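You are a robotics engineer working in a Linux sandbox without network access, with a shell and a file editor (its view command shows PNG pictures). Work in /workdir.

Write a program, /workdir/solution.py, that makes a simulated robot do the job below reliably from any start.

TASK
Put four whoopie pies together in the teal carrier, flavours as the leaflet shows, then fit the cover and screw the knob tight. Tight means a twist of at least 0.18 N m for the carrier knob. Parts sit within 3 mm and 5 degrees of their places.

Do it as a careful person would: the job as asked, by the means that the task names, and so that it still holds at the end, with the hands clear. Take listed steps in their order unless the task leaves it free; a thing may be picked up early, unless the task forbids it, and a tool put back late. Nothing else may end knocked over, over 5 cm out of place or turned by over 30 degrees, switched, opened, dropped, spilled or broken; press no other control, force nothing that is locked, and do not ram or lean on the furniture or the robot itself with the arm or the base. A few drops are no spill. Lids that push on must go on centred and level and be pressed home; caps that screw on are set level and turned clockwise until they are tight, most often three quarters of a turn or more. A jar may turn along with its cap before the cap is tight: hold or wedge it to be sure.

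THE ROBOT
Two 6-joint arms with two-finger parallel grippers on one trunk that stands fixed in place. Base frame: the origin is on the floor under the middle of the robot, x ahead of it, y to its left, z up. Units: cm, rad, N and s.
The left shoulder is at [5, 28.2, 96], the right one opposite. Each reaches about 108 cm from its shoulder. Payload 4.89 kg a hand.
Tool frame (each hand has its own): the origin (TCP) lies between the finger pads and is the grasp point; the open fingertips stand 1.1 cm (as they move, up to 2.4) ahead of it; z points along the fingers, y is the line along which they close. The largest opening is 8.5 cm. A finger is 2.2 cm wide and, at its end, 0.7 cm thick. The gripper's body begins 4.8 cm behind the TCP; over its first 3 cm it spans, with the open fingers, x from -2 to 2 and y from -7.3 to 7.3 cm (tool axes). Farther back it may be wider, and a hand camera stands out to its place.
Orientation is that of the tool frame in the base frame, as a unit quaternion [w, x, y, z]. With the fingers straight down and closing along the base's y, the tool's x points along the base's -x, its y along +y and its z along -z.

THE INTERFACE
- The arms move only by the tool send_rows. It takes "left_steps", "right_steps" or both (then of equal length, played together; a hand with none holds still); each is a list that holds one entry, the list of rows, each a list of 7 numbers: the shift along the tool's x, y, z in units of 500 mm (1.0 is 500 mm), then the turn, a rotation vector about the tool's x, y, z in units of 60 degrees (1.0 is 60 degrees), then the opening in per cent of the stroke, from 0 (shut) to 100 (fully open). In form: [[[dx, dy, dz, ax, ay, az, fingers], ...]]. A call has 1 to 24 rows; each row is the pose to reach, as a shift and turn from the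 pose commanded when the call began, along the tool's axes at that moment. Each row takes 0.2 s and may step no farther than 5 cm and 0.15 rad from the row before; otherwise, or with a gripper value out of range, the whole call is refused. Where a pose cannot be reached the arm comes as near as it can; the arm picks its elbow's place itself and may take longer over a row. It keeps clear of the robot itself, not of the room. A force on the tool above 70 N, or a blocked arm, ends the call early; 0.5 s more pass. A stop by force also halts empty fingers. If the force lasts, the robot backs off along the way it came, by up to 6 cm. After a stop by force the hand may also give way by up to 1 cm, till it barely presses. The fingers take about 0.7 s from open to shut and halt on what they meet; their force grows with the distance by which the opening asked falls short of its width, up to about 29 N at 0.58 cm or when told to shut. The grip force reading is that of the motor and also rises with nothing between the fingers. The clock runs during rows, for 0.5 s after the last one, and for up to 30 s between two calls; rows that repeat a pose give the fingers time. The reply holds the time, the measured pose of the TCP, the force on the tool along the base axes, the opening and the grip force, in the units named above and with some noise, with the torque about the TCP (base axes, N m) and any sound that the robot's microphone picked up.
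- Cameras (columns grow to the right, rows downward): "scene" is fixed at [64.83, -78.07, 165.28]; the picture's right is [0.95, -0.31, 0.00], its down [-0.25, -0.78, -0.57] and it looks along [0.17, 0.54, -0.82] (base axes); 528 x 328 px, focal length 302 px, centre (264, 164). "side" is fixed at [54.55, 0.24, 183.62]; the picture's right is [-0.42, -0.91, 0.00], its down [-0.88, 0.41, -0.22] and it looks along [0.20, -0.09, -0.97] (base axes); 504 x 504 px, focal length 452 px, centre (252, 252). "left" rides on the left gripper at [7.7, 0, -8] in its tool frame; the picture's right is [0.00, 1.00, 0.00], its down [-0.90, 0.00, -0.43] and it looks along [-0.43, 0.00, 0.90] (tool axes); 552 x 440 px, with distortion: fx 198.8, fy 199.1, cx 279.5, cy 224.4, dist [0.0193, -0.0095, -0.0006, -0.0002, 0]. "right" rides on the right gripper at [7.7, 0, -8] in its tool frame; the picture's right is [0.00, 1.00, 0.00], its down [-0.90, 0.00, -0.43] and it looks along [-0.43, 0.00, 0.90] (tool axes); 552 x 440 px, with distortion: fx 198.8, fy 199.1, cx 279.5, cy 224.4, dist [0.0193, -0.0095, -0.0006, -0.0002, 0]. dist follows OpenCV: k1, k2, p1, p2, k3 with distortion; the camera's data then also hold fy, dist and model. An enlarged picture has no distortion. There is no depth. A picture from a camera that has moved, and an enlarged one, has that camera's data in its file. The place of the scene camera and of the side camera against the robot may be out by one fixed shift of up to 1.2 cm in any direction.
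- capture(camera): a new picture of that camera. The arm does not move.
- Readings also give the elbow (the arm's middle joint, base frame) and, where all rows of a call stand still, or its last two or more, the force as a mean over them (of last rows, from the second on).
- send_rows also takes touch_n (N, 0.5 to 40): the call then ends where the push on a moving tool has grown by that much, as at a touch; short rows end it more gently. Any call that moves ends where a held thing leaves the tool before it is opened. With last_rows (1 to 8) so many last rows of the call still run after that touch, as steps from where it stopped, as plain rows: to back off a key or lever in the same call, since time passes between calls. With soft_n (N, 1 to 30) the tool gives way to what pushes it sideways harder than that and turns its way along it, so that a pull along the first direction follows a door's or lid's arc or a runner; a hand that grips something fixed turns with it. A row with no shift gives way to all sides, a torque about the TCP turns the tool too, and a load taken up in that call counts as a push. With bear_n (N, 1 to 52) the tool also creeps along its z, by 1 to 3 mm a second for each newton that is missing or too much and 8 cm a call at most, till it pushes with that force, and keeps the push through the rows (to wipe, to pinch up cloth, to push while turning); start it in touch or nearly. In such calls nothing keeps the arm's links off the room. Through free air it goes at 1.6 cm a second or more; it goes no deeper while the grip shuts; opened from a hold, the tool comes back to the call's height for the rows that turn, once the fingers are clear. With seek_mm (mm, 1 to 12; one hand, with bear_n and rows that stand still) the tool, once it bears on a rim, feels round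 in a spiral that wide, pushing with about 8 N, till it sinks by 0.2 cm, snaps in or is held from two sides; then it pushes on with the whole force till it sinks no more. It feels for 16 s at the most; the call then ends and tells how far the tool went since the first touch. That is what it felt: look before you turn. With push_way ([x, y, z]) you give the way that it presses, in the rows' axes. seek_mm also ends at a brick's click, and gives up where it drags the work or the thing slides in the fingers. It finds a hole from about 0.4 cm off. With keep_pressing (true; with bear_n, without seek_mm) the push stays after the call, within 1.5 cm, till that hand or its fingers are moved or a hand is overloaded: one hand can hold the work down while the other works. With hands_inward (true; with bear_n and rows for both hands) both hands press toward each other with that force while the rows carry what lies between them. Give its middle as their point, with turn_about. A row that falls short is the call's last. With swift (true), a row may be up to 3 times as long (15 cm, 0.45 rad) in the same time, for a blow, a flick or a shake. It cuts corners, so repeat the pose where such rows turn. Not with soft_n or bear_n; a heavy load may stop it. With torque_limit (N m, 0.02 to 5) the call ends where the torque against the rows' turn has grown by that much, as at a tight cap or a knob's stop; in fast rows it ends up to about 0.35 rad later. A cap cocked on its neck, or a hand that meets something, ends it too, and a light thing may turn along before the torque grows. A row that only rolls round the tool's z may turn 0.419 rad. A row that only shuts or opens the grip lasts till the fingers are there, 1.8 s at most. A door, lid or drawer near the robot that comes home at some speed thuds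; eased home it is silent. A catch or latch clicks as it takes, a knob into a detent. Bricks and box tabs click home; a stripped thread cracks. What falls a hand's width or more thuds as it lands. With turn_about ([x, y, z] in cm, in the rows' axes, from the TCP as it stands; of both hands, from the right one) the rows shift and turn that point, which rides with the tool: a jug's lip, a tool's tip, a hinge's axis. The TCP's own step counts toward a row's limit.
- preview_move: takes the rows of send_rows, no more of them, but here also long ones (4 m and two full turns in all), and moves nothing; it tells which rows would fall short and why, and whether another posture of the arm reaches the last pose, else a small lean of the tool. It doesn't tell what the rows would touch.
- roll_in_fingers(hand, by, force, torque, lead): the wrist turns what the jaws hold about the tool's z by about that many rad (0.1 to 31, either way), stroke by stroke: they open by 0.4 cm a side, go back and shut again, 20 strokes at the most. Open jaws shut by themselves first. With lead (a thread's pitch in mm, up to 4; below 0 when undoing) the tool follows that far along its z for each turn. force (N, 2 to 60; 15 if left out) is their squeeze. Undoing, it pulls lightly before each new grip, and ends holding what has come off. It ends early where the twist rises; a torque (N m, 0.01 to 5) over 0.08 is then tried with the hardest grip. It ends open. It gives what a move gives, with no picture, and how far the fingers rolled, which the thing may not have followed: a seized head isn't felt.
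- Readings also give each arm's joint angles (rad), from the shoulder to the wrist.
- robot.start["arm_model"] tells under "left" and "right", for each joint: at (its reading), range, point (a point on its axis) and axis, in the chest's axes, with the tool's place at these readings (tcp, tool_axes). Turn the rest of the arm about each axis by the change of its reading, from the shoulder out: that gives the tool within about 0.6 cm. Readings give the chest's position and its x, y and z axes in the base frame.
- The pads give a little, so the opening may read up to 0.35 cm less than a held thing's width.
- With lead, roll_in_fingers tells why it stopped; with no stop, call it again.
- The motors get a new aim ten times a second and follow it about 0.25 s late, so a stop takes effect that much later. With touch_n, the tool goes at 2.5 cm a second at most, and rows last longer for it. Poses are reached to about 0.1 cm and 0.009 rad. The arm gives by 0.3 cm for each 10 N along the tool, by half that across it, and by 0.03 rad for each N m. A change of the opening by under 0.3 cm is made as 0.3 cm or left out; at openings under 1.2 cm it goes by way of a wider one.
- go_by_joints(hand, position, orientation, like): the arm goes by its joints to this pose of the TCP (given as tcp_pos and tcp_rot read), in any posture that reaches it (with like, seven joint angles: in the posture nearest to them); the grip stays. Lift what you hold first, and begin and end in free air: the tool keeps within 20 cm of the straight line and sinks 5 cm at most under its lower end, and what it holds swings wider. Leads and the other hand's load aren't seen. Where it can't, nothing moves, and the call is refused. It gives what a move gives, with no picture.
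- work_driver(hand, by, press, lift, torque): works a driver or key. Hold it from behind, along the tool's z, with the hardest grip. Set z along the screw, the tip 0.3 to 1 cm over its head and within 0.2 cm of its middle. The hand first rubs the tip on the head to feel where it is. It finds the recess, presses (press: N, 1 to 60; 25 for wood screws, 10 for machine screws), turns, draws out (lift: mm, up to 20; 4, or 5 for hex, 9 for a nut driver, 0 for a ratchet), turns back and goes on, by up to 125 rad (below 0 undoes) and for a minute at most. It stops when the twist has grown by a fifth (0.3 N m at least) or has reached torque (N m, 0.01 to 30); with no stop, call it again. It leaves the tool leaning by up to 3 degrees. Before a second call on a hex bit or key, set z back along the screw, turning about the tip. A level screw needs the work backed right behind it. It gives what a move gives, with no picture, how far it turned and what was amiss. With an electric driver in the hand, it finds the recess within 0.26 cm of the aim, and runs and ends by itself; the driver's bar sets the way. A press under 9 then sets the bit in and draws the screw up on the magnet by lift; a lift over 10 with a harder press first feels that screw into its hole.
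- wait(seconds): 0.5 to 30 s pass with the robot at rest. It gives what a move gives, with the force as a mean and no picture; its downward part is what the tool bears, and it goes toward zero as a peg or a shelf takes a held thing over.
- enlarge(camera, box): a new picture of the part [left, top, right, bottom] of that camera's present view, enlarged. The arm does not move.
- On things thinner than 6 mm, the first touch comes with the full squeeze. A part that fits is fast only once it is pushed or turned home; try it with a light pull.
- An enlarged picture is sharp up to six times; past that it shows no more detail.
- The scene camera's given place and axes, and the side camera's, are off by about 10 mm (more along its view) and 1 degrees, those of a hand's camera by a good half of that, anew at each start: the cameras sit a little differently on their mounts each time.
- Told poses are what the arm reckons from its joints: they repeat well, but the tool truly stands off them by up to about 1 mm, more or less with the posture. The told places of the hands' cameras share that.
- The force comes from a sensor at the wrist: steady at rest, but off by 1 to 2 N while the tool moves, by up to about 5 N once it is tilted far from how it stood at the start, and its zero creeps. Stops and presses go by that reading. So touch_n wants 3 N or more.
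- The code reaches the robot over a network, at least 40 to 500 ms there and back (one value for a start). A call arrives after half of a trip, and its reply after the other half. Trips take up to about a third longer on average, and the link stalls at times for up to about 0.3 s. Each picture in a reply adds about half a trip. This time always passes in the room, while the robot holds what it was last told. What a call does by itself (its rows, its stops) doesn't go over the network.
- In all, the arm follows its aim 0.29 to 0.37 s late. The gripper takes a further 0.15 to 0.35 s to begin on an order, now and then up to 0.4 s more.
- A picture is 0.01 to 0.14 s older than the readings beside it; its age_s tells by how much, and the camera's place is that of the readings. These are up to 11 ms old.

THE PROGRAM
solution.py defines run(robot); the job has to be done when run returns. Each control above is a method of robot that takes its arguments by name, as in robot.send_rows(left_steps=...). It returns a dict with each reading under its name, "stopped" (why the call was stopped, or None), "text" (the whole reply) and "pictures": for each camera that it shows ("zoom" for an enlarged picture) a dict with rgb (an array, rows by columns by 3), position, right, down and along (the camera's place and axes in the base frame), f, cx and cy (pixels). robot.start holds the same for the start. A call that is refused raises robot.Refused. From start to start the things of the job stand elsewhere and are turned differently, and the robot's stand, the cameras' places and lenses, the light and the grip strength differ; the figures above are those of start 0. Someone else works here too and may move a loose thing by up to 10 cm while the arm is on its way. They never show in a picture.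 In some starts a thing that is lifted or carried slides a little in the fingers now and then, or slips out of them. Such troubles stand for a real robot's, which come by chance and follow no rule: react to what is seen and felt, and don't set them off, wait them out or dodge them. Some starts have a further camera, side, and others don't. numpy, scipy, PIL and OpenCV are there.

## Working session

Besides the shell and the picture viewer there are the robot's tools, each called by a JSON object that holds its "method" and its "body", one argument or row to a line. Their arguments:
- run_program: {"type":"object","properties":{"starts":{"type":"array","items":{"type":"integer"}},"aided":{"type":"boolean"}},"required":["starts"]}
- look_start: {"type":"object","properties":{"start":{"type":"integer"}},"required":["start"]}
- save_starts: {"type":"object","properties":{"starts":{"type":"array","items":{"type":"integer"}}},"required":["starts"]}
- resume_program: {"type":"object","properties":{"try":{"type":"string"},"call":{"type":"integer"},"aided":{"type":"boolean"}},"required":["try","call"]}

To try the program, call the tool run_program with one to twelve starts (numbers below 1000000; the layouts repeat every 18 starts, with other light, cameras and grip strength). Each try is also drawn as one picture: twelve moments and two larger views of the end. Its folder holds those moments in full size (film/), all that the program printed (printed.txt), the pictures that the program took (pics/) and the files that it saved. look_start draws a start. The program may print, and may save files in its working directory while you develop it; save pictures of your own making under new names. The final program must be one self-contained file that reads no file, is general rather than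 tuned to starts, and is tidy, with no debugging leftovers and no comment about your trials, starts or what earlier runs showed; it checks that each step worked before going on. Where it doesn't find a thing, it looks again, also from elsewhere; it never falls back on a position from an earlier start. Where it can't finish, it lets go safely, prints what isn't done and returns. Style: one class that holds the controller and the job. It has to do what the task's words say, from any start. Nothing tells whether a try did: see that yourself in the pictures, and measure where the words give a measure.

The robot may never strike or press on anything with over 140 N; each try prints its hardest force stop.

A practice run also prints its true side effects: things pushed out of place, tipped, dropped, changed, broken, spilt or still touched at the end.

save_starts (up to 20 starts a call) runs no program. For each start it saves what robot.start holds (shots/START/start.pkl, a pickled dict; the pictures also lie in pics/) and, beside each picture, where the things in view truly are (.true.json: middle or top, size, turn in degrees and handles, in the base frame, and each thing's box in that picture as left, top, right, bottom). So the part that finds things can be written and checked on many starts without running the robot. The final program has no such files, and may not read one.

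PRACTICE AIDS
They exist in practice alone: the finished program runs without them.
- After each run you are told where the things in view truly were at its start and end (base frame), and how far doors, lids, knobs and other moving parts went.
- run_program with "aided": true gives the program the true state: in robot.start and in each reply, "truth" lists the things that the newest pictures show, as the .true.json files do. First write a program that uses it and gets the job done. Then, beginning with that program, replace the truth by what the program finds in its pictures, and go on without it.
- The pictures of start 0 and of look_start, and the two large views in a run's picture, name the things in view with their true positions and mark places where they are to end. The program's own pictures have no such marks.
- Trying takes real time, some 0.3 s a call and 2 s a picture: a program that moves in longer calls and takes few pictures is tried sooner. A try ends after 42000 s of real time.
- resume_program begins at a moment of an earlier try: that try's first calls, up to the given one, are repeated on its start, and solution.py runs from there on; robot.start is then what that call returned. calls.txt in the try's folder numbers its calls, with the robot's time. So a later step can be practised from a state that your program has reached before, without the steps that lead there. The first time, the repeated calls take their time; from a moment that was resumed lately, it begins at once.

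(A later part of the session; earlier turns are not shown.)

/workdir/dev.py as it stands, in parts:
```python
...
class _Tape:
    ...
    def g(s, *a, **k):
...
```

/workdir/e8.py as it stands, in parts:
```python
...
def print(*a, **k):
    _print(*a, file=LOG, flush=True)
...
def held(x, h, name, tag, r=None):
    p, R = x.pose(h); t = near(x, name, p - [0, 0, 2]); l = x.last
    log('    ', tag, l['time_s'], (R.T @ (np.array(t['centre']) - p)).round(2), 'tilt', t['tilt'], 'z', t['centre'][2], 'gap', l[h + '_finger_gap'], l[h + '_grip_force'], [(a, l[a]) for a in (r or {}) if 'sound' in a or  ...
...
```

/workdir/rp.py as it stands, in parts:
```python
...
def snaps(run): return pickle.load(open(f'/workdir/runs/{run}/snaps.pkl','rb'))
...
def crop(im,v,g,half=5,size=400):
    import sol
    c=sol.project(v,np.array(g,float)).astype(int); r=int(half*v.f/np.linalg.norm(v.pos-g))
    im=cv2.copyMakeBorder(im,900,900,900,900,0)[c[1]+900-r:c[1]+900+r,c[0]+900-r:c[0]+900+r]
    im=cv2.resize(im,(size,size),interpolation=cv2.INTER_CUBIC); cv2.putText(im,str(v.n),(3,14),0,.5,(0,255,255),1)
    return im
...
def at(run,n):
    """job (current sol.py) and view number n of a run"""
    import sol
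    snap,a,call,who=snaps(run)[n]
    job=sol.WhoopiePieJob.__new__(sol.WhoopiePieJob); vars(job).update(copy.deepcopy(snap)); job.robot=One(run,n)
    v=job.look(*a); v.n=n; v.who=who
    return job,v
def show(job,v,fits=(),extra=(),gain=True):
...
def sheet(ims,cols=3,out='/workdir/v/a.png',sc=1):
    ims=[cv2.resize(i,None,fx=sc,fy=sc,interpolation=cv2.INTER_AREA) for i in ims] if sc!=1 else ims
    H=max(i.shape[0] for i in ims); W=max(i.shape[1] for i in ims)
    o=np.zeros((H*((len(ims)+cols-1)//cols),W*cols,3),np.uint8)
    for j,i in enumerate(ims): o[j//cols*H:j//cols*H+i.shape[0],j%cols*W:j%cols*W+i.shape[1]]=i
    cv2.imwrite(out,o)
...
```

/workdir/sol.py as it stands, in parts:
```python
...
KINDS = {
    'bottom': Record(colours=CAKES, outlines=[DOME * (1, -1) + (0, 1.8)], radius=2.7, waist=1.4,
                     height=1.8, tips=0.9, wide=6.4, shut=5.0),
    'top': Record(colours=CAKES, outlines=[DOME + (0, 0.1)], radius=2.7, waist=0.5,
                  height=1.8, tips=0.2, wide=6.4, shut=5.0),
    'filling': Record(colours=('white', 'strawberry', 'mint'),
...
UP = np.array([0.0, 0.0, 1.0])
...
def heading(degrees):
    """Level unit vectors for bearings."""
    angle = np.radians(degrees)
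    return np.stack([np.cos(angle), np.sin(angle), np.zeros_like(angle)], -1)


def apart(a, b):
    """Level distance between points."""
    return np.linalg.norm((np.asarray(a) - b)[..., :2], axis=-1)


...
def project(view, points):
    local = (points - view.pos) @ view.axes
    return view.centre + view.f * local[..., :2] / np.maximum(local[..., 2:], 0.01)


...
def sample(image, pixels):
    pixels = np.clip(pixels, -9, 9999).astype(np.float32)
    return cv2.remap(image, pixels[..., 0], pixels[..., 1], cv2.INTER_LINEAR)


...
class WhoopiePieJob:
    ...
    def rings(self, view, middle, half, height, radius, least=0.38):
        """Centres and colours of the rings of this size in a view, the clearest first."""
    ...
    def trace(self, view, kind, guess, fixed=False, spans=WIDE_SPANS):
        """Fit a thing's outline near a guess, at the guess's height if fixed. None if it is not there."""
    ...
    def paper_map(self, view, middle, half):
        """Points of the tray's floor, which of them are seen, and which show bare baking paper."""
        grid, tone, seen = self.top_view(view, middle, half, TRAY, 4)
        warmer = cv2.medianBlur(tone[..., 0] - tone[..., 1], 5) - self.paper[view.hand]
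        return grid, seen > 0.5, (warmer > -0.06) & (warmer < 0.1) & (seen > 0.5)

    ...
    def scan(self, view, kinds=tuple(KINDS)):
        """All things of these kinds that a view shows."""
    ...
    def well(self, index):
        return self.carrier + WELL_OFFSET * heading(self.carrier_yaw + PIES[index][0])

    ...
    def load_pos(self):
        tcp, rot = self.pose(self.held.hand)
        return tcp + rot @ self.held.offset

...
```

{"method": "run_program", "body": {
  "starts": [82,83,84,85,86,87,88,89,90,91,92,93]
}}

```text
start 82: the program ran to its end; ended at 1151 s after 505 calls; force stops 0; side effects: none; picture: runs/036_start82/film.png
truly, at the start (base frame, cm): pie carrier middle [79.8, -16.4, 78.8], turned -99.0 degrees; chocolate cake cap middle [74.9, 7.7, 75.3], turned 164.0 degrees; marshmallow filling middle [84.5, -35.2, 75.0], turned -87.0 degrees; chocolate cake cap middle [77.2, 16.0, 75.3], turned -106.0 degrees; red velvet cake cap middle [66.6, 10.0, 75.3], turned -156.0 degrees; marshmallow filling middle [68.1, -44.0, 75.0], turned -87.0 degrees; red velvet cake cap middle [85.5, 13.7, 75.3], turned -36.0 degrees; chocolate cake cap middle [79.5, 24.2, 75.3], turned -116.0 degrees; mint filling middle [67.7, -36.0, 75.0], turned -87.0 degrees; chocolate cake cap middle [71.2, 26.6, 75.3], turned 34.0 degrees; vanilla cake cap middle [68.9, 18.3, 75.3], turned -76.0 degrees; strawberry filling middle [76.0, -35.6, 75.0], turned -87.0 degrees; vanilla cake cap middle [83.2, 5.4, 75.3], turned 104.0 degrees; carrier cover middle [82.2, -51.6, 78.3], turned -87.0 degrees; carrier knob middle [87.8, 21.9, 75.9], turned -106.0 degrees; cake tray middle [77.2, 16.0, 74.5], turned -106.0 degrees
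truly, at the end (base frame, cm): pie carrier middle [79.7, -16.3, 78.8], turned -98.0 degrees; chocolate cake cap middle [83.3, -21.1, 76.3], turned 160.0 degrees; marshmallow filling middle [76.1, -11.6, 77.8], turned -138.0 degrees; chocolate cake cap middle [83.3, -21.1, 79.4], turned -150.0 degrees; red velvet cake cap middle [75.0, -19.9, 76.3], turned -155.0 degrees; marshmallow filling middle [74.9, -19.9, 77.8], turned -87.0 degrees; red velvet cake cap middle [75.0, -19.9, 79.4], turned -44.0 degrees; chocolate cake cap middle [76.2, -11.6, 76.3], turned -119.0 degrees; mint filling middle [83.3, -21.2, 77.8], turned -92.0 degrees; chocolate cake cap middle [76.1, -11.5, 79.4], turned -5.0 degrees; vanilla cake cap middle [84.6, -12.7, 76.3], turned -75.0 degrees; strawberry filling middle [84.6, -12.7, 77.8], turned -62.0 degrees; vanilla cake cap middle [84.6, -12.8, 79.4], turned 106.0 degrees; carrier cover middle [79.7, -16.4, 78.5], turned -97.0 degrees; carrier knob middle [79.7, -16.3, 83.9], turned -123.0 degrees; filling tray middle [78.5, -47.0, 74.5], turned -87.0 degrees
Done: four pies are in the carrier, the cover is on and the knob is tight.

start 83: the program ran to its end; ended at 1156 s after 495 calls; force stops 0; side effects: none; picture: runs/036_start83/film.png
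truly, at the start (base frame, cm): pie carrier middle [76.7, -16.4, 78.8], turned 5.0 degrees; chocolate cake cap middle [82.2, 5.4, 75.3], turned -167.0 degrees; marshmallow filling middle [84.7, -35.2, 75.0], turned -86.0 degrees; chocolate cake cap middle [80.3, 13.8, 75.3], turned -77.0 degrees; red velvet cake cap middle [73.9, 3.4, 75.3], turned -127.0 degrees; marshmallow filling middle [68.5, -44.5, 75.0], turned -86.0 degrees; red velvet cake cap middle [88.6, 15.7, 75.3], turned -7.0 degrees; chocolate cake cap middle [78.3, 22.1, 75.3], turned -87.0 degrees; mint filling middle [67.9, -36.5, 75.0], turned -86.0 degrees; chocolate cake cap middle [69.9, 20.2, 75.3], turned 63.0 degrees; vanilla cake cap middle [71.9, 11.8, 75.3], turned -47.0 degrees; strawberry filling middle [76.2, -35.9, 75.0], turned -86.0 degrees; vanilla cake cap middle [90.6, 7.4, 75.3], turned 133.0 degrees; carrier cover middle [82.8, -51.7, 78.3], turned -86.0 degrees; carrier knob middle [86.7, 24.1, 75.9], turned -77.0 degrees; cake tray middle [80.3, 13.8, 74.5], turned -77.0 degrees
truly, at the end (base frame, cm): pie carrier middle [76.7, -16.4, 78.8], turned 4.0 degrees; chocolate cake cap middle [81.2, -20.3, 76.3], turned -167.0 degrees; marshmallow filling middle [72.1, -12.5, 77.8], turned -132.0 degrees; chocolate cake cap middle [72.2, -12.5, 79.4], turned -97.0 degrees; red velvet cake cap middle [72.7, -21.0, 76.3], turned -123.0 degrees; marshmallow filling middle [72.7, -21.0, 77.8], turned -81.0 degrees; red velvet cake cap middle [72.7, -20.9, 79.4], turned 13.0 degrees; chocolate cake cap middle [72.2, -12.4, 76.3], turned -87.0 degrees; mint filling middle [81.2, -20.3, 77.8], turned -81.0 degrees; chocolate cake cap middle [81.2, -20.3, 79.4], turned 38.0 degrees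; vanilla cake cap middle [80.7, -11.8, 76.3], turned -41.0 degrees; strawberry filling middle [80.7, -11.9, 77.8], turned -61.0 degrees; vanilla cake cap middle [80.7, -11.9, 79.4], turned 133.0 degrees; carrier cover middle [76.7, -16.4, 78.5], turned -81.0 degrees; carrier knob middle [76.7, -16.4, 83.9], turned -89.0 degrees; filling tray middle [79.1, -47.2, 74.5], turned -86.0 degrees
Done: four pies are in the carrier, the cover is on and the knob is tight.

start 84: the program ran to its end; ended at 1257 s after 612 calls; force stops 0; side effects: none; picture: runs/036_start84/film.png
truly, at the start (base frame, cm): pie carrier middle [76.8, -15.1, 78.8], turned -87.0 degrees; chocolate cake cap middle [79.8, 7.5, 75.3], turned -165.0 degrees; marshmallow filling middle [84.8, -34.7, 75.0], turned -88.0 degrees; chocolate cake cap middle [77.6, 15.8, 75.3], turned -75.0 degrees; red velvet cake cap middle [71.5, 5.3, 75.3], turned -125.0 degrees; marshmallow filling middle [68.4, -43.4, 75.0], turned -88.0 degrees; red velvet cake cap middle [85.9, 18.0, 75.3], turned -5.0 degrees; chocolate cake cap middle [75.4, 24.1, 75.3], turned -85.0 degrees; mint filling middle [68.0, -35.4, 75.0], turned -88.0 degrees; chocolate cake cap middle [67.1, 21.9, 75.3], turned 65.0 degrees; vanilla cake cap middle [69.3, 13.6, 75.3], turned -45.0 degrees; strawberry filling middle [76.3, -35.0, 75.0], turned -88.0 degrees; vanilla cake cap middle [88.1, 9.7, 75.3], turned 135.0 degrees; carrier cover middle [82.4, -51.1, 78.3], turned -88.0 degrees; carrier knob middle [83.7, 26.3, 75.9], turned -75.0 degrees; cake tray middle [77.6, 15.8, 74.5], turned -75.0 degrees
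truly, at the end (base frame, cm): pie carrier middle [76.7, -15.1, 78.8], turned -87.0 degrees; chocolate cake cap middle [81.3, -19.1, 76.3], turned -165.0 degrees; marshmallow filling middle [72.1, -11.1, 77.8], turned -133.0 degrees; chocolate cake cap middle [72.2, -11.1, 79.4], turned -95.0 degrees; red velvet cake cap middle [72.7, -19.5, 76.3], turned -125.0 degrees; marshmallow filling middle [72.7, -19.6, 77.8], turned -84.0 degrees; red velvet cake cap middle [72.8, -19.5, 79.4], turned 13.0 degrees; chocolate cake cap middle [72.2, -11.1, 76.3], turned -84.0 degrees; mint filling middle [81.3, -19.1, 77.8], turned -82.0 degrees; chocolate cake cap middle [81.3, -19.2, 79.4], turned 37.0 degrees; vanilla cake cap middle [80.7, -10.7, 76.3], turned -45.0 degrees; strawberry filling middle [80.7, -10.7, 77.8], turned -62.0 degrees; vanilla cake cap middle [80.7, -10.6, 79.4], turned 135.0 degrees; carrier cover middle [76.8, -15.1, 78.5], turned -82.0 degrees; carrier knob middle [76.7, -15.1, 83.9], turned -85.0 degrees; filling tray middle [78.8, -46.4, 74.5], turned -88.0 degrees
Done: four pies are in the carrier, the cover is on and the knob is tight.

start 85: the program ran to its end; ended at 1255 s after 564 calls; force stops 0; side effects: none; picture: runs/036_start85/film.png
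truly, at the start (base frame, cm): pie carrier middle [81.5, -13.2, 78.8], turned -91.0 degrees; chocolate cake cap middle [75.6, 8.0, 75.3], turned 175.0 degrees; marshmallow filling middle [84.9, -33.6, 75.0], turned -90.0 degrees; chocolate cake cap middle [76.4, 16.5, 75.3], turned -95.0 degrees; red velvet cake cap middle [67.0, 8.7, 75.3], turned -145.0 degrees; marshmallow filling middle [68.1, -41.7, 75.0], turned -90.0 degrees; red velvet cake cap middle [84.9, 15.7, 75.3], turned -25.0 degrees; chocolate cake cap middle [77.1, 25.1, 75.3], turned -105.0 degrees; mint filling middle [68.1, -33.7, 75.0], turned -90.0 degrees; chocolate cake cap middle [68.6, 25.9, 75.3], turned 45.0 degrees; vanilla cake cap middle [67.8, 17.3, 75.3], turned -65.0 degrees; strawberry filling middle [76.4, -33.6, 75.0], turned -90.0 degrees; vanilla cake cap middle [84.1, 7.2, 75.3], turned 115.0 degrees; carrier cover middle [81.8, -49.9, 78.3], turned -90.0 degrees; carrier knob middle [85.7, 24.3, 75.9], turned -95.0 degrees; cake tray middle [76.4, 16.5, 74.5], turned -95.0 degrees
truly, at the end (base frame, cm): pie carrier middle [81.4, -13.1, 78.8], turned -91.0 degrees; chocolate cake cap middle [85.5, -17.5, 76.3], turned 174.0 degrees; marshmallow filling middle [77.2, -8.9, 77.8], turned -145.0 degrees; chocolate cake cap middle [85.7, -17.5, 79.4], turned -168.0 degrees; red velvet cake cap middle [77.1, -17.3, 76.3], turned -145.0 degrees; marshmallow filling middle [77.1, -17.3, 77.8], turned -90.0 degrees; red velvet cake cap middle [77.1, -17.2, 79.4], turned -19.0 degrees; chocolate cake cap middle [77.2, -8.8, 76.3], turned -105.0 degrees; mint filling middle [85.6, -17.5, 77.8], turned -90.0 degrees; chocolate cake cap middle [77.2, -8.8, 79.4], turned 25.0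 degrees; vanilla cake cap middle [85.8, -9.0, 76.3], turned -65.0 degrees; strawberry filling middle [85.8, -8.9, 77.8], turned -55.0 degrees; vanilla cake cap middle [85.7, -9.0, 79.4], turned 120.0 degrees; carrier cover middle [81.5, -13.1, 78.5], turned -89.0 degrees; carrier knob middle [81.4, -13.1, 83.9], turned -109.0 degrees; filling tray middle [78.4, -45.1, 74.5], turned -90.0 degrees
Done: four pies are in the carrier, the cover is on and the knob is tight.

start 86: the program ran to its end; ended at 1138 s after 536 calls; force stops 0; side effects: none; picture: runs/036_start86/film.png
truly, at the start (base frame, cm): pie carrier middle [77.2, -14.5, 78.8], turned -87.0 degrees; chocolate cake cap middle [74.6, 10.5, 75.3], turned 169.0 degrees; marshmallow filling middle [82.1, -31.6, 75.0], turned -89.0 degrees; chocolate cake cap middle [76.1, 18.9, 75.3], turned -101.0 degrees; red velvet cake cap middle [66.1, 12.1, 75.3], turned -151.0 degrees; marshmallow filling middle [65.5, -39.9, 75.0], turned -89.0 degrees; red velvet cake cap middle [84.6, 17.3, 75.3], turned -31.0 degrees; chocolate cake cap middle [77.7, 27.4, 75.3], turned -111.0 degrees; mint filling middle [65.3, -31.9, 75.0], turned -89.0 degrees; chocolate cake cap middle [69.3, 29.0, 75.3], turned 39.0 degrees; vanilla cake cap middle [67.7, 20.5, 75.3], turned -71.0 degrees; strawberry filling middle [73.6, -31.8, 75.0], turned -89.0 degrees; vanilla cake cap middle [83.0, 8.9, 75.3], turned 109.0 degrees; carrier cover middle [79.3, -48.0, 78.3], turned -89.0 degrees; carrier knob middle [86.2, 25.8, 75.9], turned -101.0 degrees; cake tray middle [76.1, 18.9, 74.5], turned -101.0 degrees
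truly, at the end (base frame, cm): pie carrier middle [77.2, -14.4, 78.8], turned -88.0 degrees; chocolate cake cap middle [81.5, -18.6, 76.3], turned 169.0 degrees; marshmallow filling middle [72.9, -10.3, 77.8], turned -135.0 degrees; chocolate cake cap middle [81.5, -18.6, 79.4], turned -140.0 degrees; red velvet cake cap middle [73.1, -18.9, 76.3], turned -151.0 degrees; marshmallow filling middle [73.0, -18.8, 77.8], turned -89.0 degrees; red velvet cake cap middle [73.0, -18.8, 79.4], turned -20.0 degrees; chocolate cake cap middle [72.8, -10.3, 76.3], turned -101.0 degrees; mint filling middle [81.6, -18.5, 77.8], turned -89.0 degrees; chocolate cake cap middle [72.7, -10.3, 79.4], turned 12.0 degrees; vanilla cake cap middle [81.3, -10.0, 76.3], turned -72.0 degrees; strawberry filling middle [81.2, -10.0, 77.8], turned -59.0 degrees; vanilla cake cap middle [81.3, -10.0, 79.4], turned 118.0 degrees; carrier cover middle [77.1, -14.4, 78.5], turned -89.0 degrees; carrier knob middle [77.2, -14.4, 83.9], turned -114.0 degrees; filling tray middle [75.8, -43.2, 74.5], turned -89.0 degrees
Done: four pies are in the carrier, the cover is on and the knob is tight.

start 87: the program ran to its end; ended at 1310 s after 593 calls; force stops 0; side effects: none; picture: runs/036_start87/film.png
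truly, at the start (base frame, cm): pie carrier middle [81.7, -13.4, 78.8], turned -91.0 degrees; chocolate cake cap middle [81.6, 6.3, 75.3], turned -173.0 degrees; marshmallow filling middle [80.6, -30.9, 75.0], turned -89.0 degrees; chocolate cake cap middle [80.6, 14.8, 75.3], turned -83.0 degrees; red velvet cake cap middle [73.1, 5.2, 75.3], turned -133.0 degrees; marshmallow filling middle [64.0, -39.2, 75.0], turned -89.0 degrees; red velvet cake cap middle [89.2, 15.8, 75.3], turned -13.0 degrees; chocolate cake cap middle [79.6, 23.3, 75.3], turned -93.0 degrees; mint filling middle [63.8, -31.3, 75.0], turned -89.0 degrees; chocolate cake cap middle [71.1, 22.3, 75.3], turned 57.0 degrees; vanilla cake cap middle [72.1, 13.8, 75.3], turned -53.0 degrees; strawberry filling middle [72.1, -31.1, 75.0], turned -89.0 degrees; vanilla cake cap middle [90.2, 7.3, 75.3], turned 127.0 degrees; carrier cover middle [77.9, -47.2, 78.3], turned -89.0 degrees; carrier knob middle [88.1, 24.4, 75.9], turned -83.0 degrees; cake tray middle [80.6, 14.8, 74.5], turned -83.0 degrees
truly, at the end (base frame, cm): pie carrier middle [81.7, -13.2, 78.8], turned -91.0 degrees; chocolate cake cap middle [85.9, -17.5, 76.3], turned -177.0 degrees; marshmallow filling middle [77.5, -8.9, 77.8], turned -134.0 degrees; chocolate cake cap middle [77.6, -9.0, 79.4], turned -108.0 degrees; red velvet cake cap middle [77.5, -17.5, 76.3], turned -134.0 degrees; marshmallow filling middle [77.4, -17.4, 77.8], turned -88.0 degrees; red velvet cake cap middle [77.4, -17.4, 79.4], turned -14.0 degrees; chocolate cake cap middle [77.5, -8.9, 76.3], turned -93.0 degrees; mint filling middle [86.0, -17.5, 77.8], turned -88.0 degrees; chocolate cake cap middle [85.9, -17.5, 79.4], turned 2.0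 degrees; vanilla cake cap middle [86.1, -9.0, 76.3], turned -51.0 degrees; strawberry filling middle [86.1, -9.0, 77.8], turned -53.0 degrees; vanilla cake cap middle [86.1, -9.1, 79.4], turned 128.0 degrees; carrier cover middle [81.7, -13.2, 78.5], turned -89.0 degrees; carrier knob middle [81.7, -13.2, 83.9], turned -93.0 degrees; filling tray middle [74.4, -42.5, 74.5], turned -89.0 degrees
Done: four pies are in the carrier, the cover is on and the knob is tight.

start 88: the program ran to its end; ended at 1301 s after 646 calls; force stops 0; side effects: none; picture: runs/036_start88/film.png
truly, at the start (base frame, cm): pie carrier middle [88.4, -7.9, 78.8], turned -91.0 degrees; chocolate cake cap middle [82.9, 13.2, 75.3], turned -173.0 degrees; marshmallow filling middle [89.8, -29.1, 75.0], turned -98.0 degrees; chocolate cake cap middle [81.8, 21.8, 75.3], turned -83.0 degrees; red velvet cake cap middle [74.4, 12.1, 75.3], turned -133.0 degrees; marshmallow filling middle [72.0, -34.6, 75.0], turned -98.0 degrees; red velvet cake cap middle [90.4, 22.8, 75.3], turned -13.0 degrees; chocolate cake cap middle [80.8, 30.3, 75.3], turned -93.0 degrees; mint filling middle [73.1, -26.6, 75.0], turned -98.0 degrees; chocolate cake cap middle [72.2, 29.2, 75.3], turned 57.0 degrees; vanilla cake cap middle [73.3, 20.7, 75.3], turned -53.0 degrees; strawberry filling middle [81.3, -27.8, 75.0], turned -98.0 degrees; vanilla cake cap middle [91.4, 14.3, 75.3], turned 127.0 degrees; carrier cover middle [84.3, -44.8, 78.3], turned -98.0 degrees; carrier knob middle [89.3, 31.4, 75.9], turned -83.0 degrees; filling tray middle [81.7, -39.5, 74.5], turned -98.0 degrees
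truly, at the end (base frame, cm): pie carrier middle [88.3, -7.9, 78.8], turned -92.0 degrees; chocolate cake cap middle [92.6, -12.4, 76.3], turned -169.0 degrees; marshmallow filling middle [84.1, -3.5, 77.8], turned -134.0 degrees; chocolate cake cap middle [84.1, -3.5, 79.4], turned -112.0 degrees; red velvet cake cap middle [84.0, -11.9, 76.3], turned -135.0 degrees; marshmallow filling middle [83.9, -12.0, 77.8], turned -94.0 degrees; red velvet cake cap middle [83.9, -12.0, 79.4], turned 9.0 degrees; chocolate cake cap middle [84.1, -3.5, 76.3], turned -93.0 degrees; mint filling middle [92.5, -12.3, 77.8], turned -109.0 degrees; chocolate cake cap middle [92.5, -12.3, 79.4], turned 52.0 degrees; vanilla cake cap middle [92.7, -3.9, 76.3], turned -43.0 degrees; strawberry filling middle [92.8, -3.8, 77.8], turned -59.0 degrees; vanilla cake cap middle [92.7, -3.8, 79.4], turned 145.0 degrees; carrier cover middle [88.3, -8.0, 78.5], turned -98.0 degrees; carrier knob middle [88.3, -7.9, 83.9], turned -94.0 degrees; filling tray middle [81.7, -39.5, 74.5], turned -98.0 degrees
Done: four pies are in the carrier, the cover is on and the knob is tight.

start 89: the program ran to its end; ended at 1384 s after 579 calls; force stops 0; side effects: none; picture: runs/036_start89/film.png
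truly, at the start (base frame, cm): pie carrier middle [83.0, -10.9, 78.8], turned -98.0 degrees; chocolate cake cap middle [81.3, 10.4, 75.3], turned 179.0 degrees; marshmallow filling middle [87.6, -33.8, 75.0], turned -90.0 degrees; chocolate cake cap middle [81.4, 19.0, 75.3], turned -91.0 degrees; red velvet cake cap middle [72.7, 10.6, 75.3], turned -141.0 degrees; marshmallow filling middle [70.7, -41.6, 75.0], turned -90.0 degrees; red velvet cake cap middle [90.0, 18.8, 75.3], turned -21.0 degrees; chocolate cake cap middle [81.6, 27.6, 75.3], turned -101.0 degrees; mint filling middle [70.8, -33.6, 75.0], turned -90.0 degrees; chocolate cake cap middle [73.0, 27.8, 75.3], turned 49.0 degrees; vanilla cake cap middle [72.8, 19.2, 75.3], turned -61.0 degrees; strawberry filling middle [79.1, -33.7, 75.0], turned -90.0 degrees; vanilla cake cap middle [89.9, 10.2, 75.3], turned 119.0 degrees; carrier cover middle [84.4, -50.0, 78.3], turned -90.0 degrees; carrier knob middle [90.2, 27.4, 75.9], turned -91.0 degrees; cake tray middle [81.4, 19.0, 74.5], turned -91.0 degrees
truly, at the end (base frame, cm): pie carrier middle [83.0, -10.9, 78.8], turned -98.0 degrees; chocolate cake cap middle [86.6, -15.7, 76.3], turned -102.0 degrees; marshmallow filling middle [79.4, -6.1, 77.8], turned -136.0 degrees; chocolate cake cap middle [79.3, -6.1, 79.4], turned -132.0 degrees; red velvet cake cap middle [78.2, -14.6, 76.3], turned -141.0 degrees; marshmallow filling middle [78.1, -14.6, 77.8], turned -91.0 degrees; red velvet cake cap middle [78.1, -14.6, 79.4], turned -15.0 degrees; chocolate cake cap middle [79.4, -6.1, 76.3], turned -109.0 degrees; mint filling middle [86.6, -15.7, 77.8], turned -101.0 degrees; chocolate cake cap middle [86.5, -15.7, 79.4], turned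 7.0 degrees; vanilla cake cap middle [87.9, -7.4, 76.3], turned -66.0 degrees; strawberry filling middle [87.9, -7.3, 77.8], turned -46.0 degrees; vanilla cake cap middle [87.8, -7.3, 79.4], turned 119.0 degrees; carrier cover middle [82.9, -11.0, 78.5], turned -101.0 degrees; carrier knob middle [83.0, -10.9, 83.9], turned -101.0 degrees; filling tray middle [81.0, -45.2, 74.5], turned -90.0 degrees
Done: four pies are in the carrier, the cover is on and the knob is tight.

start 90: the program ran to its end; ended at 1385 s after 774 calls; force stops 0; side effects: none; picture: runs/036_start90/film.png
truly, at the start (base frame, cm): pie carrier middle [88.3, -14.3, 78.8], turned -91.0 degrees; chocolate cake cap middle [86.5, 8.5, 75.3], turned -162.0 degrees; marshmallow filling middle [87.4, -36.5, 75.0], turned -77.0 degrees; chocolate cake cap middle [83.8, 16.6, 75.3], turned -72.0 degrees; red velvet cake cap middle [78.3, 5.7, 75.3], turned -122.0 degrees; marshmallow filling middle [72.7, -48.0, 75.0], turned -77.0 degrees; red velvet cake cap middle [91.9, 19.3, 75.3], turned -2.0 degrees; chocolate cake cap middle [81.0, 24.8, 75.3], turned -82.0 degrees; mint filling middle [71.0, -40.2, 75.0], turned -77.0 degrees; chocolate cake cap middle [72.9, 22.1, 75.3], turned 68.0 degrees; vanilla cake cap middle [75.6, 13.9, 75.3], turned -42.0 degrees; strawberry filling middle [79.1, -38.4, 75.0], turned -77.0 degrees; vanilla cake cap middle [94.6, 11.2, 75.3], turned 138.0 degrees; carrier cover middle [87.9, -53.1, 78.3], turned -77.0 degrees; carrier knob middle [89.2, 27.5, 75.9], turned -72.0 degrees
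truly, at the end (base frame, cm): pie carrier middle [88.3, -14.3, 78.8], turned -91.0 degrees; chocolate cake cap middle [92.4, -18.7, 76.3], turned -105.0 degrees; marshmallow filling middle [84.2, -10.0, 77.8], turned -27.0 degrees; chocolate cake cap middle [84.2, -9.9, 79.4], turned -105.0 degrees; red velvet cake cap middle [83.9, -18.5, 76.3], turned -136.0 degrees; marshmallow filling middle [84.0, -18.4, 77.8], turned -76.0 degrees; red velvet cake cap middle [83.9, -18.5, 79.4], turned 4.0 degrees; chocolate cake cap middle [84.2, -10.0, 76.3], turned -49.0 degrees; mint filling middle [92.4, -18.7, 77.8], turned -73.0 degrees; chocolate cake cap middle [92.4, -18.6, 79.4], turned 7.0 degrees; vanilla cake cap middle [92.5, -10.2, 76.3], turned -32.0 degrees; strawberry filling middle [92.6, -10.2, 77.8], turned -58.0 degrees; vanilla cake cap middle [92.6, -10.2, 79.4], turned -153.0 degrees; carrier cover middle [88.3, -14.4, 78.5], turned -77.0 degrees; carrier knob middle [66.8, -7.9, 75.5], turned -75.0 degrees; filling tray middle [83.5, -49.1, 74.5], turned -77.0 degrees
Stopped: the white knob cannot be brought to its place. Not done: 0 of the 12 pie layers, the knob.

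start 91: the program ran to its end; ended at 1364 s after 566 calls; force stops 0; side effects: none; picture: runs/036_start91/film.png
truly, at the start (base frame, cm): pie carrier middle [84.8, -7.7, 78.8], turned -96.0 degrees; chocolate cake cap middle [74.5, 14.4, 75.3], turned 174.0 degrees; marshmallow filling middle [85.7, -30.2, 75.0], turned -97.0 degrees; chocolate cake cap middle [75.4, 23.0, 75.3], turned -96.0 degrees; red velvet cake cap middle [65.9, 15.4, 75.3], turned -146.0 degrees; marshmallow filling middle [68.1, -36.3, 75.0], turned -97.0 degrees; red velvet cake cap middle [84.0, 22.0, 75.3], turned -26.0 degrees; chocolate cake cap middle [76.3, 31.5, 75.3], turned -106.0 degrees; mint filling middle [69.0, -28.3, 75.0], turned -97.0 degrees; chocolate cake cap middle [67.8, 32.5, 75.3], turned 44.0 degrees; vanilla cake cap middle [66.9, 23.9, 75.3], turned -66.0 degrees; strawberry filling middle [77.2, -29.3, 75.0], turned -97.0 degrees; vanilla cake cap middle [83.0, 13.5, 75.3], turned 114.0 degrees; carrier cover middle [80.7, -46.1, 78.3], turned -97.0 degrees; carrier knob middle [84.9, 30.6, 75.9], turned -96.0 degrees; cake tray middle [75.4, 23.0, 74.5], turned -96.0 degrees
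truly, at the end (base frame, cm): pie carrier middle [84.8, -7.7, 78.8], turned -95.0 degrees; chocolate cake cap middle [88.7, -12.4, 76.3], turned 166.0 degrees; marshmallow filling middle [81.0, -3.1, 77.8], turned -137.0 degrees; chocolate cake cap middle [88.7, -12.3, 79.4], turned -131.0 degrees; red velvet cake cap middle [80.2, -11.6, 76.3], turned -145.0 degrees; marshmallow filling middle [80.2, -11.5, 77.8], turned -91.0 degrees; red velvet cake cap middle [80.2, -11.5, 79.4], turned -20.0 degrees; chocolate cake cap middle [81.0, -3.1, 76.3], turned -124.0 degrees; mint filling middle [88.8, -12.3, 77.8], turned -101.0 degrees; chocolate cake cap middle [80.9, -3.1, 79.4], turned 11.0 degrees; vanilla cake cap middle [89.4, -3.8, 76.3], turned -66.0 degrees; strawberry filling middle [89.3, -3.9, 77.8], turned -61.0 degrees; vanilla cake cap middle [89.4, -3.9, 79.4], turned 123.0 degrees; carrier cover middle [84.8, -7.8, 78.5], turned -100.0 degrees; carrier knob middle [84.8, -7.7, 83.9], turned -112.0 degrees; filling tray middle [77.9, -40.9, 74.5], turned -96.0 degrees
Done: four pies are in the carrier, the cover is on and the knob is tight.

start 92: the program ran to its end; ended at 1119 s after 519 calls; force stops 0; side effects: none; picture: runs/036_start92/film.png
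truly, at the start (base frame, cm): pie carrier middle [83.5, -11.4, 78.8], turned 83.0 degrees; chocolate cake cap middle [74.8, 9.9, 75.3], turned 169.0 degrees; marshmallow filling middle [81.5, -35.7, 75.0], turned -79.0 degrees; chocolate cake cap middle [76.4, 18.4, 75.3], turned -101.0 degrees; red velvet cake cap middle [66.3, 11.5, 75.3], turned -151.0 degrees; marshmallow filling middle [66.5, -46.7, 75.0], turned -79.0 degrees; red velvet cake cap middle [84.8, 16.8, 75.3], turned -31.0 degrees; chocolate cake cap middle [78.0, 26.8, 75.3], turned -111.0 degrees; mint filling middle [65.0, -38.9, 75.0], turned -79.0 degrees; chocolate cake cap middle [69.5, 28.4, 75.3], turned 39.0 degrees; vanilla cake cap middle [67.9, 19.9, 75.3], turned -71.0 degrees; strawberry filling middle [73.1, -37.3, 75.0], turned -79.0 degrees; vanilla cake cap middle [83.2, 8.3, 75.3], turned 109.0 degrees; carrier cover middle [81.5, -52.3, 78.3], turned -79.0 degrees; carrier knob middle [86.4, 25.2, 75.9], turned -101.0 degrees; filling tray middle [77.3, -48.2, 74.5], turned -79.0 degrees
truly, at the end (base frame, cm): pie carrier middle [83.5, -11.4, 78.8], turned 83.0 degrees; chocolate cake cap middle [87.3, -16.1, 76.3], turned 169.0 degrees; marshmallow filling middle [79.8, -6.8, 77.8], turned -29.0 degrees; chocolate cake cap middle [87.2, -16.1, 79.4], turned -150.0 degrees; red velvet cake cap middle [78.8, -15.1, 76.3], turned -146.0 degrees; marshmallow filling middle [78.8, -15.1, 77.8], turned -79.0 degrees; red velvet cake cap middle [78.8, -15.1, 79.4], turned -19.0 degrees; chocolate cake cap middle [79.9, -6.7, 76.3], turned -112.0 degrees; mint filling middle [87.3, -16.1, 77.8], turned -80.0 degrees; chocolate cake cap middle [79.8, -6.7, 79.4], turned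 2.0 degrees; vanilla cake cap middle [88.3, -7.7, 76.3], turned -65.0 degrees; strawberry filling middle [88.2, -7.6, 77.8], turned -70.0 degrees; vanilla cake cap middle [88.2, -7.6, 79.4], turned 108.0 degrees; carrier cover middle [83.5, -11.4, 78.5], turned -84.0 degrees; carrier knob middle [83.5, -11.4, 83.9], turned -113.0 degrees; filling tray middle [77.3, -48.2, 74.5], turned -79.0 degrees
Done: four pies are in the carrier, the cover is on and the knob is tight.

start 93: the program ran to its end; ended at 1190 s after 586 calls; force stops 0; side effects: none; picture: runs/036_start93/film.png
truly, at the start (base frame, cm): pie carrier middle [82.9, -12.8, 78.8], turned -79.0 degrees; chocolate cake cap middle [82.4, 10.3, 75.3], turned -176.0 degrees; marshmallow filling middle [91.6, -37.6, 75.0], turned -97.0 degrees; chocolate cake cap middle [81.7, 18.9, 75.3], turned -86.0 degrees; red velvet cake cap middle [73.8, 9.6, 75.3], turned -136.0 degrees; marshmallow filling middle [74.0, -43.6, 75.0], turned -97.0 degrees; red velvet cake cap middle [90.3, 19.5, 75.3], turned -16.0 degrees; chocolate cake cap middle [81.1, 27.4, 75.3], turned -96.0 degrees; mint filling middle [75.0, -35.7, 75.0], turned -97.0 degrees; chocolate cake cap middle [72.5, 26.8, 75.3], turned 54.0 degrees; vanilla cake cap middle [73.2, 18.2, 75.3], turned -56.0 degrees; strawberry filling middle [83.2, -36.7, 75.0], turned -97.0 degrees; vanilla cake cap middle [91.0, 10.9, 75.3], turned 124.0 degrees; carrier cover middle [86.7, -53.5, 78.3], turned -97.0 degrees; carrier knob middle [89.7, 28.1, 75.9], turned -86.0 degrees; cake tray middle [81.7, 18.9, 74.5], turned -86.0 degrees
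truly, at the end (base frame, cm): pie carrier middle [82.9, -12.8, 78.8], turned -79.0 degrees; chocolate cake cap middle [87.8, -16.1, 76.3], turned -85.0 degrees; marshmallow filling middle [77.9, -9.4, 77.8], turned -133.0 degrees; chocolate cake cap middle [77.9, -9.4, 79.4], turned -106.0 degrees; red velvet cake cap middle [79.5, -17.7, 76.3], turned -125.0 degrees; marshmallow filling middle [79.5, -17.7, 77.8], turned -81.0 degrees; red velvet cake cap middle [79.5, -17.8, 79.4], turned 14.0 degrees; chocolate cake cap middle [78.0, -9.5, 76.3], turned -50.0 degrees; mint filling middle [87.8, -16.1, 77.8], turned -103.0 degrees; chocolate cake cap middle [87.8, -16.1, 79.4], turned 34.0 degrees; vanilla cake cap middle [86.2, -7.9, 76.3], turned -40.0 degrees; strawberry filling middle [86.1, -7.9, 77.8], turned -52.0 degrees; vanilla cake cap middle [86.2, -7.8, 79.4], turned 136.0 degrees; carrier cover middle [82.8, -12.8, 78.5], turned -87.0 degrees; carrier knob middle [82.9, -12.8, 83.9], turned -100.0 degrees; filling tray middle [83.9, -48.3, 74.5], turned -97.0 degrees
Done: four pies are in the carrier, the cover is on and the knob is tight.
```

```bash
cd /workdir; F() { sed "s/{'right.*//; s/the force on the tool changed by as much as was asked; the c//" | cut -c1-170; }; grep -v "sight_carrier\|measure_layer\|knob_pose 20\|inspect" runs/036_start90/log.txt | awk '/^fit_knob/{p=1} p' | F | head -60
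```

```text
fit_knob t 856.50
 find_relay_spot -> <knob white [89.39, 27.55, 0.4] t=1> knob = [67.07, -7.78, 0.4]
 pick left <knob white [89.39, 27.55, 0.4] t=1> knob 0 t 863.10
  sight_part -> left <knob white [89.42, 27.51, 0.4] t=2> knob 13.00 = view114
  sight_part -> left <knob white [89.42, 27.52, 0.4] t=2> knob 5.00 = view115
 pick -> = True [0.0, -0.0, 3.91] 3.32 22.20 yaw0 lean0
 put_down [67.07, -7.78, 0.4] t 884.50
  release -> = <knob white [67.09, -7.77, 0.39] t=2>
 recover t 900.80
 pick right <knob white [67.09, -7.77, 0.39] t=2> knob 0 t 900.80
  sight_part -> right <knob white [66.52, -7.88, 0.4] t=2> knob 13.00 = view116
  sight_part -> right <knob white [66.52, -7.88, 0.4] t=2> knob 5.00 = None
 pick -> = False
 recover t 916.30
  survey 0 knob white t 918.50
   find_fallen_knob t 938.80
    knob_pose 10 view127 <h=[66.79, -7.88, 2.15] l=0.00 t=0 b=0 s=0.86>
  survey -> = None <knob white [66.79, -7.88, 0.0] t=2> 
 pick right <knob white [66.79, -7.88, 0.0] t=2> knob 0 t 959.70
  sight_part -> right <knob white [66.78, -7.87, 0.0] t=2> knob 13.00 = view128
  sight_part -> right <knob white [66.78, -7.87, 0.0] t=2> knob 5.00 = None
 pick -> = False
 recover t 968.40
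  survey 0 knob white t 970.60
   find_fallen_knob t 992.30
    knob_pose 10 view139 <h=[66.76, -7.87, 2.15] l=0.00 t=0 b=0 s=0.87>
  survey -> = None <knob white [66.76, -7.87, 0.0] t=2> 
 pick right <knob white [66.76, -7.87, 0.0] t=2> knob 0 t 1013.20
  sight_part -> right <knob white [66.78, -7.88, 0.0] t=2> knob 13.00 = view140
  sight_part -> right <knob white [66.78, -7.88, 0.0] t=2> knob 5.00 = None
 pick -> = False
 recover t 1021.90
  survey 0 knob white t 1024.10
   find_fallen_knob t 1044.40
    knob_pose 10 view151 <h=[66.77, -7.92, 2.15] l=0.00 t=0 b=0 s=0.87>
  survey -> = None <knob white [66.77, -7.92, 0.0] t=2> 
 pick right <knob white [66.77, -7.92, 0.0] t=2> knob 0 t 1066.70
  sight_part -> right <knob white [66.77, -7.92, 0.0] t=2> knob 13.00 = None
 pick -> = False
 recover t 1068.70
  survey 0 knob white t 1068.70
   find_fallen_knob t 1093.40
    knob_pose 10 view162 <h=[66.75, -7.85, 2.15] l=0.00 t=0 b=0 s=0.87>
  survey -> = None <knob white [66.75, -7.85, 0.0] t=2> 
 pick right <knob white [66.75, -7.85, 0.0] t=2> knob 0 t 1115.80
  sight_part -> right <knob white [66.79, -7.87, 0.0] t=2> knob 13.00 = view163
  sight_part -> right <knob white [66.79, -7.87, 0.0] t=2> knob 5.00 = None
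 pick -> = False
 recover t 1124.50
  survey 0 knob white t 1126.60
   find_fallen_knob t 1148.30
    knob_pose 10 view174 <h=[66.83, -7.88, 2.15] l=0.00 t=0 b=0 s=0.86>
  survey -> = None <knob white [66.83, -7.88, 0.0] t=2> 
 pick right <knob white [66.83, -7.88, 0.0] t=2> knob 0 t 1170.40
  sight_part -> right <knob white [66.79, -7.87, 0.0] t=2> knob 13.00 = view175
  sight_part -> right <knob white [66.79, -7.87, 0.0] t=2> knob 5.00 = None
 pick -> = False
 recover t 1179.10
  survey 0 knob white t 1181.30
   find_fallen_knob t 1204.50
```

```bash
cd /workdir && grep -h "find_relay_spot" runs/036_start90/log.txt | cut -c1-110; cat > q.py <<'EOF'
from rp import *
import sol
from sol import *
run='036_start90'; ims=[]; S=snaps(run)
job,v=at(run,113); print(v.who,job.paper,v.middle)
grid,seen,paper=job.paper_map(v,v.middle,20.)
ims.append(show(job,v,extra=[grid[paper][::9]]))
for n in (116,129):
    job,v=at(run,n); p=np.array([66.8,-7.9,0.])
    fits=job.scan(v,('knob',)); f=job.trace(v,'knob',p,fixed=True)
    print(n,[(g.pos.round(2),g.quality,g.colour) for g in fits],f and (f.pos,f.quality,f.colour), job.rings(v,p,4,2.9,1.7))
    ims.append(crop(show(job,v,[f or Record(kind='knob',pos=p)]),v,p+2*UP,5,440))
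sheet(ims,3,sc=.9)
EOF
python3 q.py
```

```text
 find_relay_spot -> <bottom chocolate [86.63, 8.49, 0.4] t=1> bottom = [67.57, -5.03, 0.4]
 find_relay_spot -> <bottom chocolate [81.2, 24.83, 0.4] t=1> bottom = [67.07, -7.78, 0.4]
 find_relay_spot -> <top red velvet [92.11, 19.36, 0.4] t=1> top = [67.07, -7.78, 0.4]
 find_relay_spot -> <top vanilla [94.83, 11.19, 0.4] t=1> top = [67.07, -7.78, 0.4]
 find_relay_spot -> <top chocolate [83.93, 16.65, 0.4] t=1> top = [67.07, -7.78, 0.4]
 find_relay_spot -> <knob white [89.39, 27.55, 0.4] t=1> knob = [67.07, -7.78, 0.4]
find_relay_spot {'right': np.float32(0.20490912), 'left': np.float32(0.10513274)} [67.07327258 -7.7833863   0.4       ]
116 [(array([66.3 , -7.88,  1.1 ]), np.float64(0.875), 'white')] (array([66.7664759 , -7.89794197,  0.        ]), np.float64(0.7083333333333334), 'white') [(array([66.6       , -7.93333333,  2.9       ]), 'white'), (array([71.26666667, -7.1       ,  2.9       ]), 'white')]
129 [] (array([66.86123326, -7.86390502,  0.        ]), np.float64(0.8229166666666666), 'chocolate') [(array([66.43333333, -7.93333333,  2.9       ]), 'chocolate')]
```

View /workdir/v/a.png

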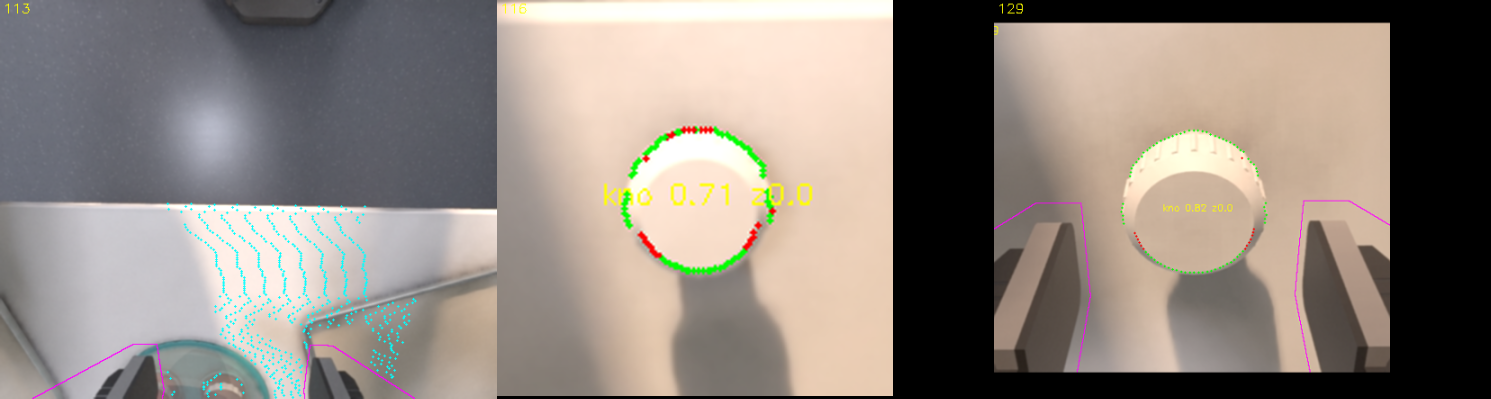

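```bash
cd /workdir && cat > q3.py <<'EOF'
from rp import *
import sol,glob,pickle,sys
from sol import *
out=[]
def inside(v,kind,pos):
    sh=KINDS[kind]; r=max(.7*sh.radius,sh.radius-1.)
    px=project(v,(pos+sh.waist*UP+r*heading(np.arange(0,360,10)))[None]); ok=sample(v.free,px)>.99
    if ok.sum()<9: return None
    return np.median(sample(v.tone,px)[ok],0)
runs=sorted(d[5:] for p in ('027','028','029','030','034','036') for d in glob.glob('runs/%s_start*'%p))
for run in runs[int(sys.argv[1])::2]:
    try: S=snaps(run)
    except Exception: continue
    for n in S:
        sn,a,_,who=S[n]; todo=[]
        if who not in ('sight_part','line_up','add_layer') : continue
        try: job,v=at(run,n)
        except Exception as e: continue
        if who=='sight_part':
            p=min(job.loose,key=lambda p:apart(p.pos,a[1]))
            if not p.askew: todo.append((p.kind,p.colour,p.pos,'part%d'%a[2]))
        elif who=='line_up' and job.held: todo.append((job.held.kind,job.held.colour,job.load_pos(),'load'))
        elif who=='add_layer':
            todo+=[(st[-1].kind,st[-1].colour,job.well(i)+st[-1].level*UP,'pie') for i,st in enumerate(job.stacks) if st]+[('carrier','teal',job.carrier,'car')]
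        lum=v.tone[...,2][v.free>.5]
        for kind,col,pos,w in todo:
            f=job.trace(v,kind,pos,fixed=True)
            if not f or f.quality<.7 or apart(f.pos,pos)>1: continue
            t=inside(v,kind,f.pos)
            if t is not None: out.append((run,n,a[0],kind,col,w,f.colour,t,np.percentile(lum,[50,90])))
pickle.dump(out,open('tones%s.pkl'%sys.argv[1],'wb'))
EOF
(timeout 560 python3 q3.py 0 & timeout 560 python3 q3.py 1; wait); ls -la tones*.pkl
```

```text
-rw-r--r-- 1 agent agent  32349 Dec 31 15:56 tones.pkl
-rw-r--r-- 1 agent agent 337868 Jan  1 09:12 tones0.pkl
-rw-r--r-- 1 agent agent 328286 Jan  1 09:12 tones1.pkl
```

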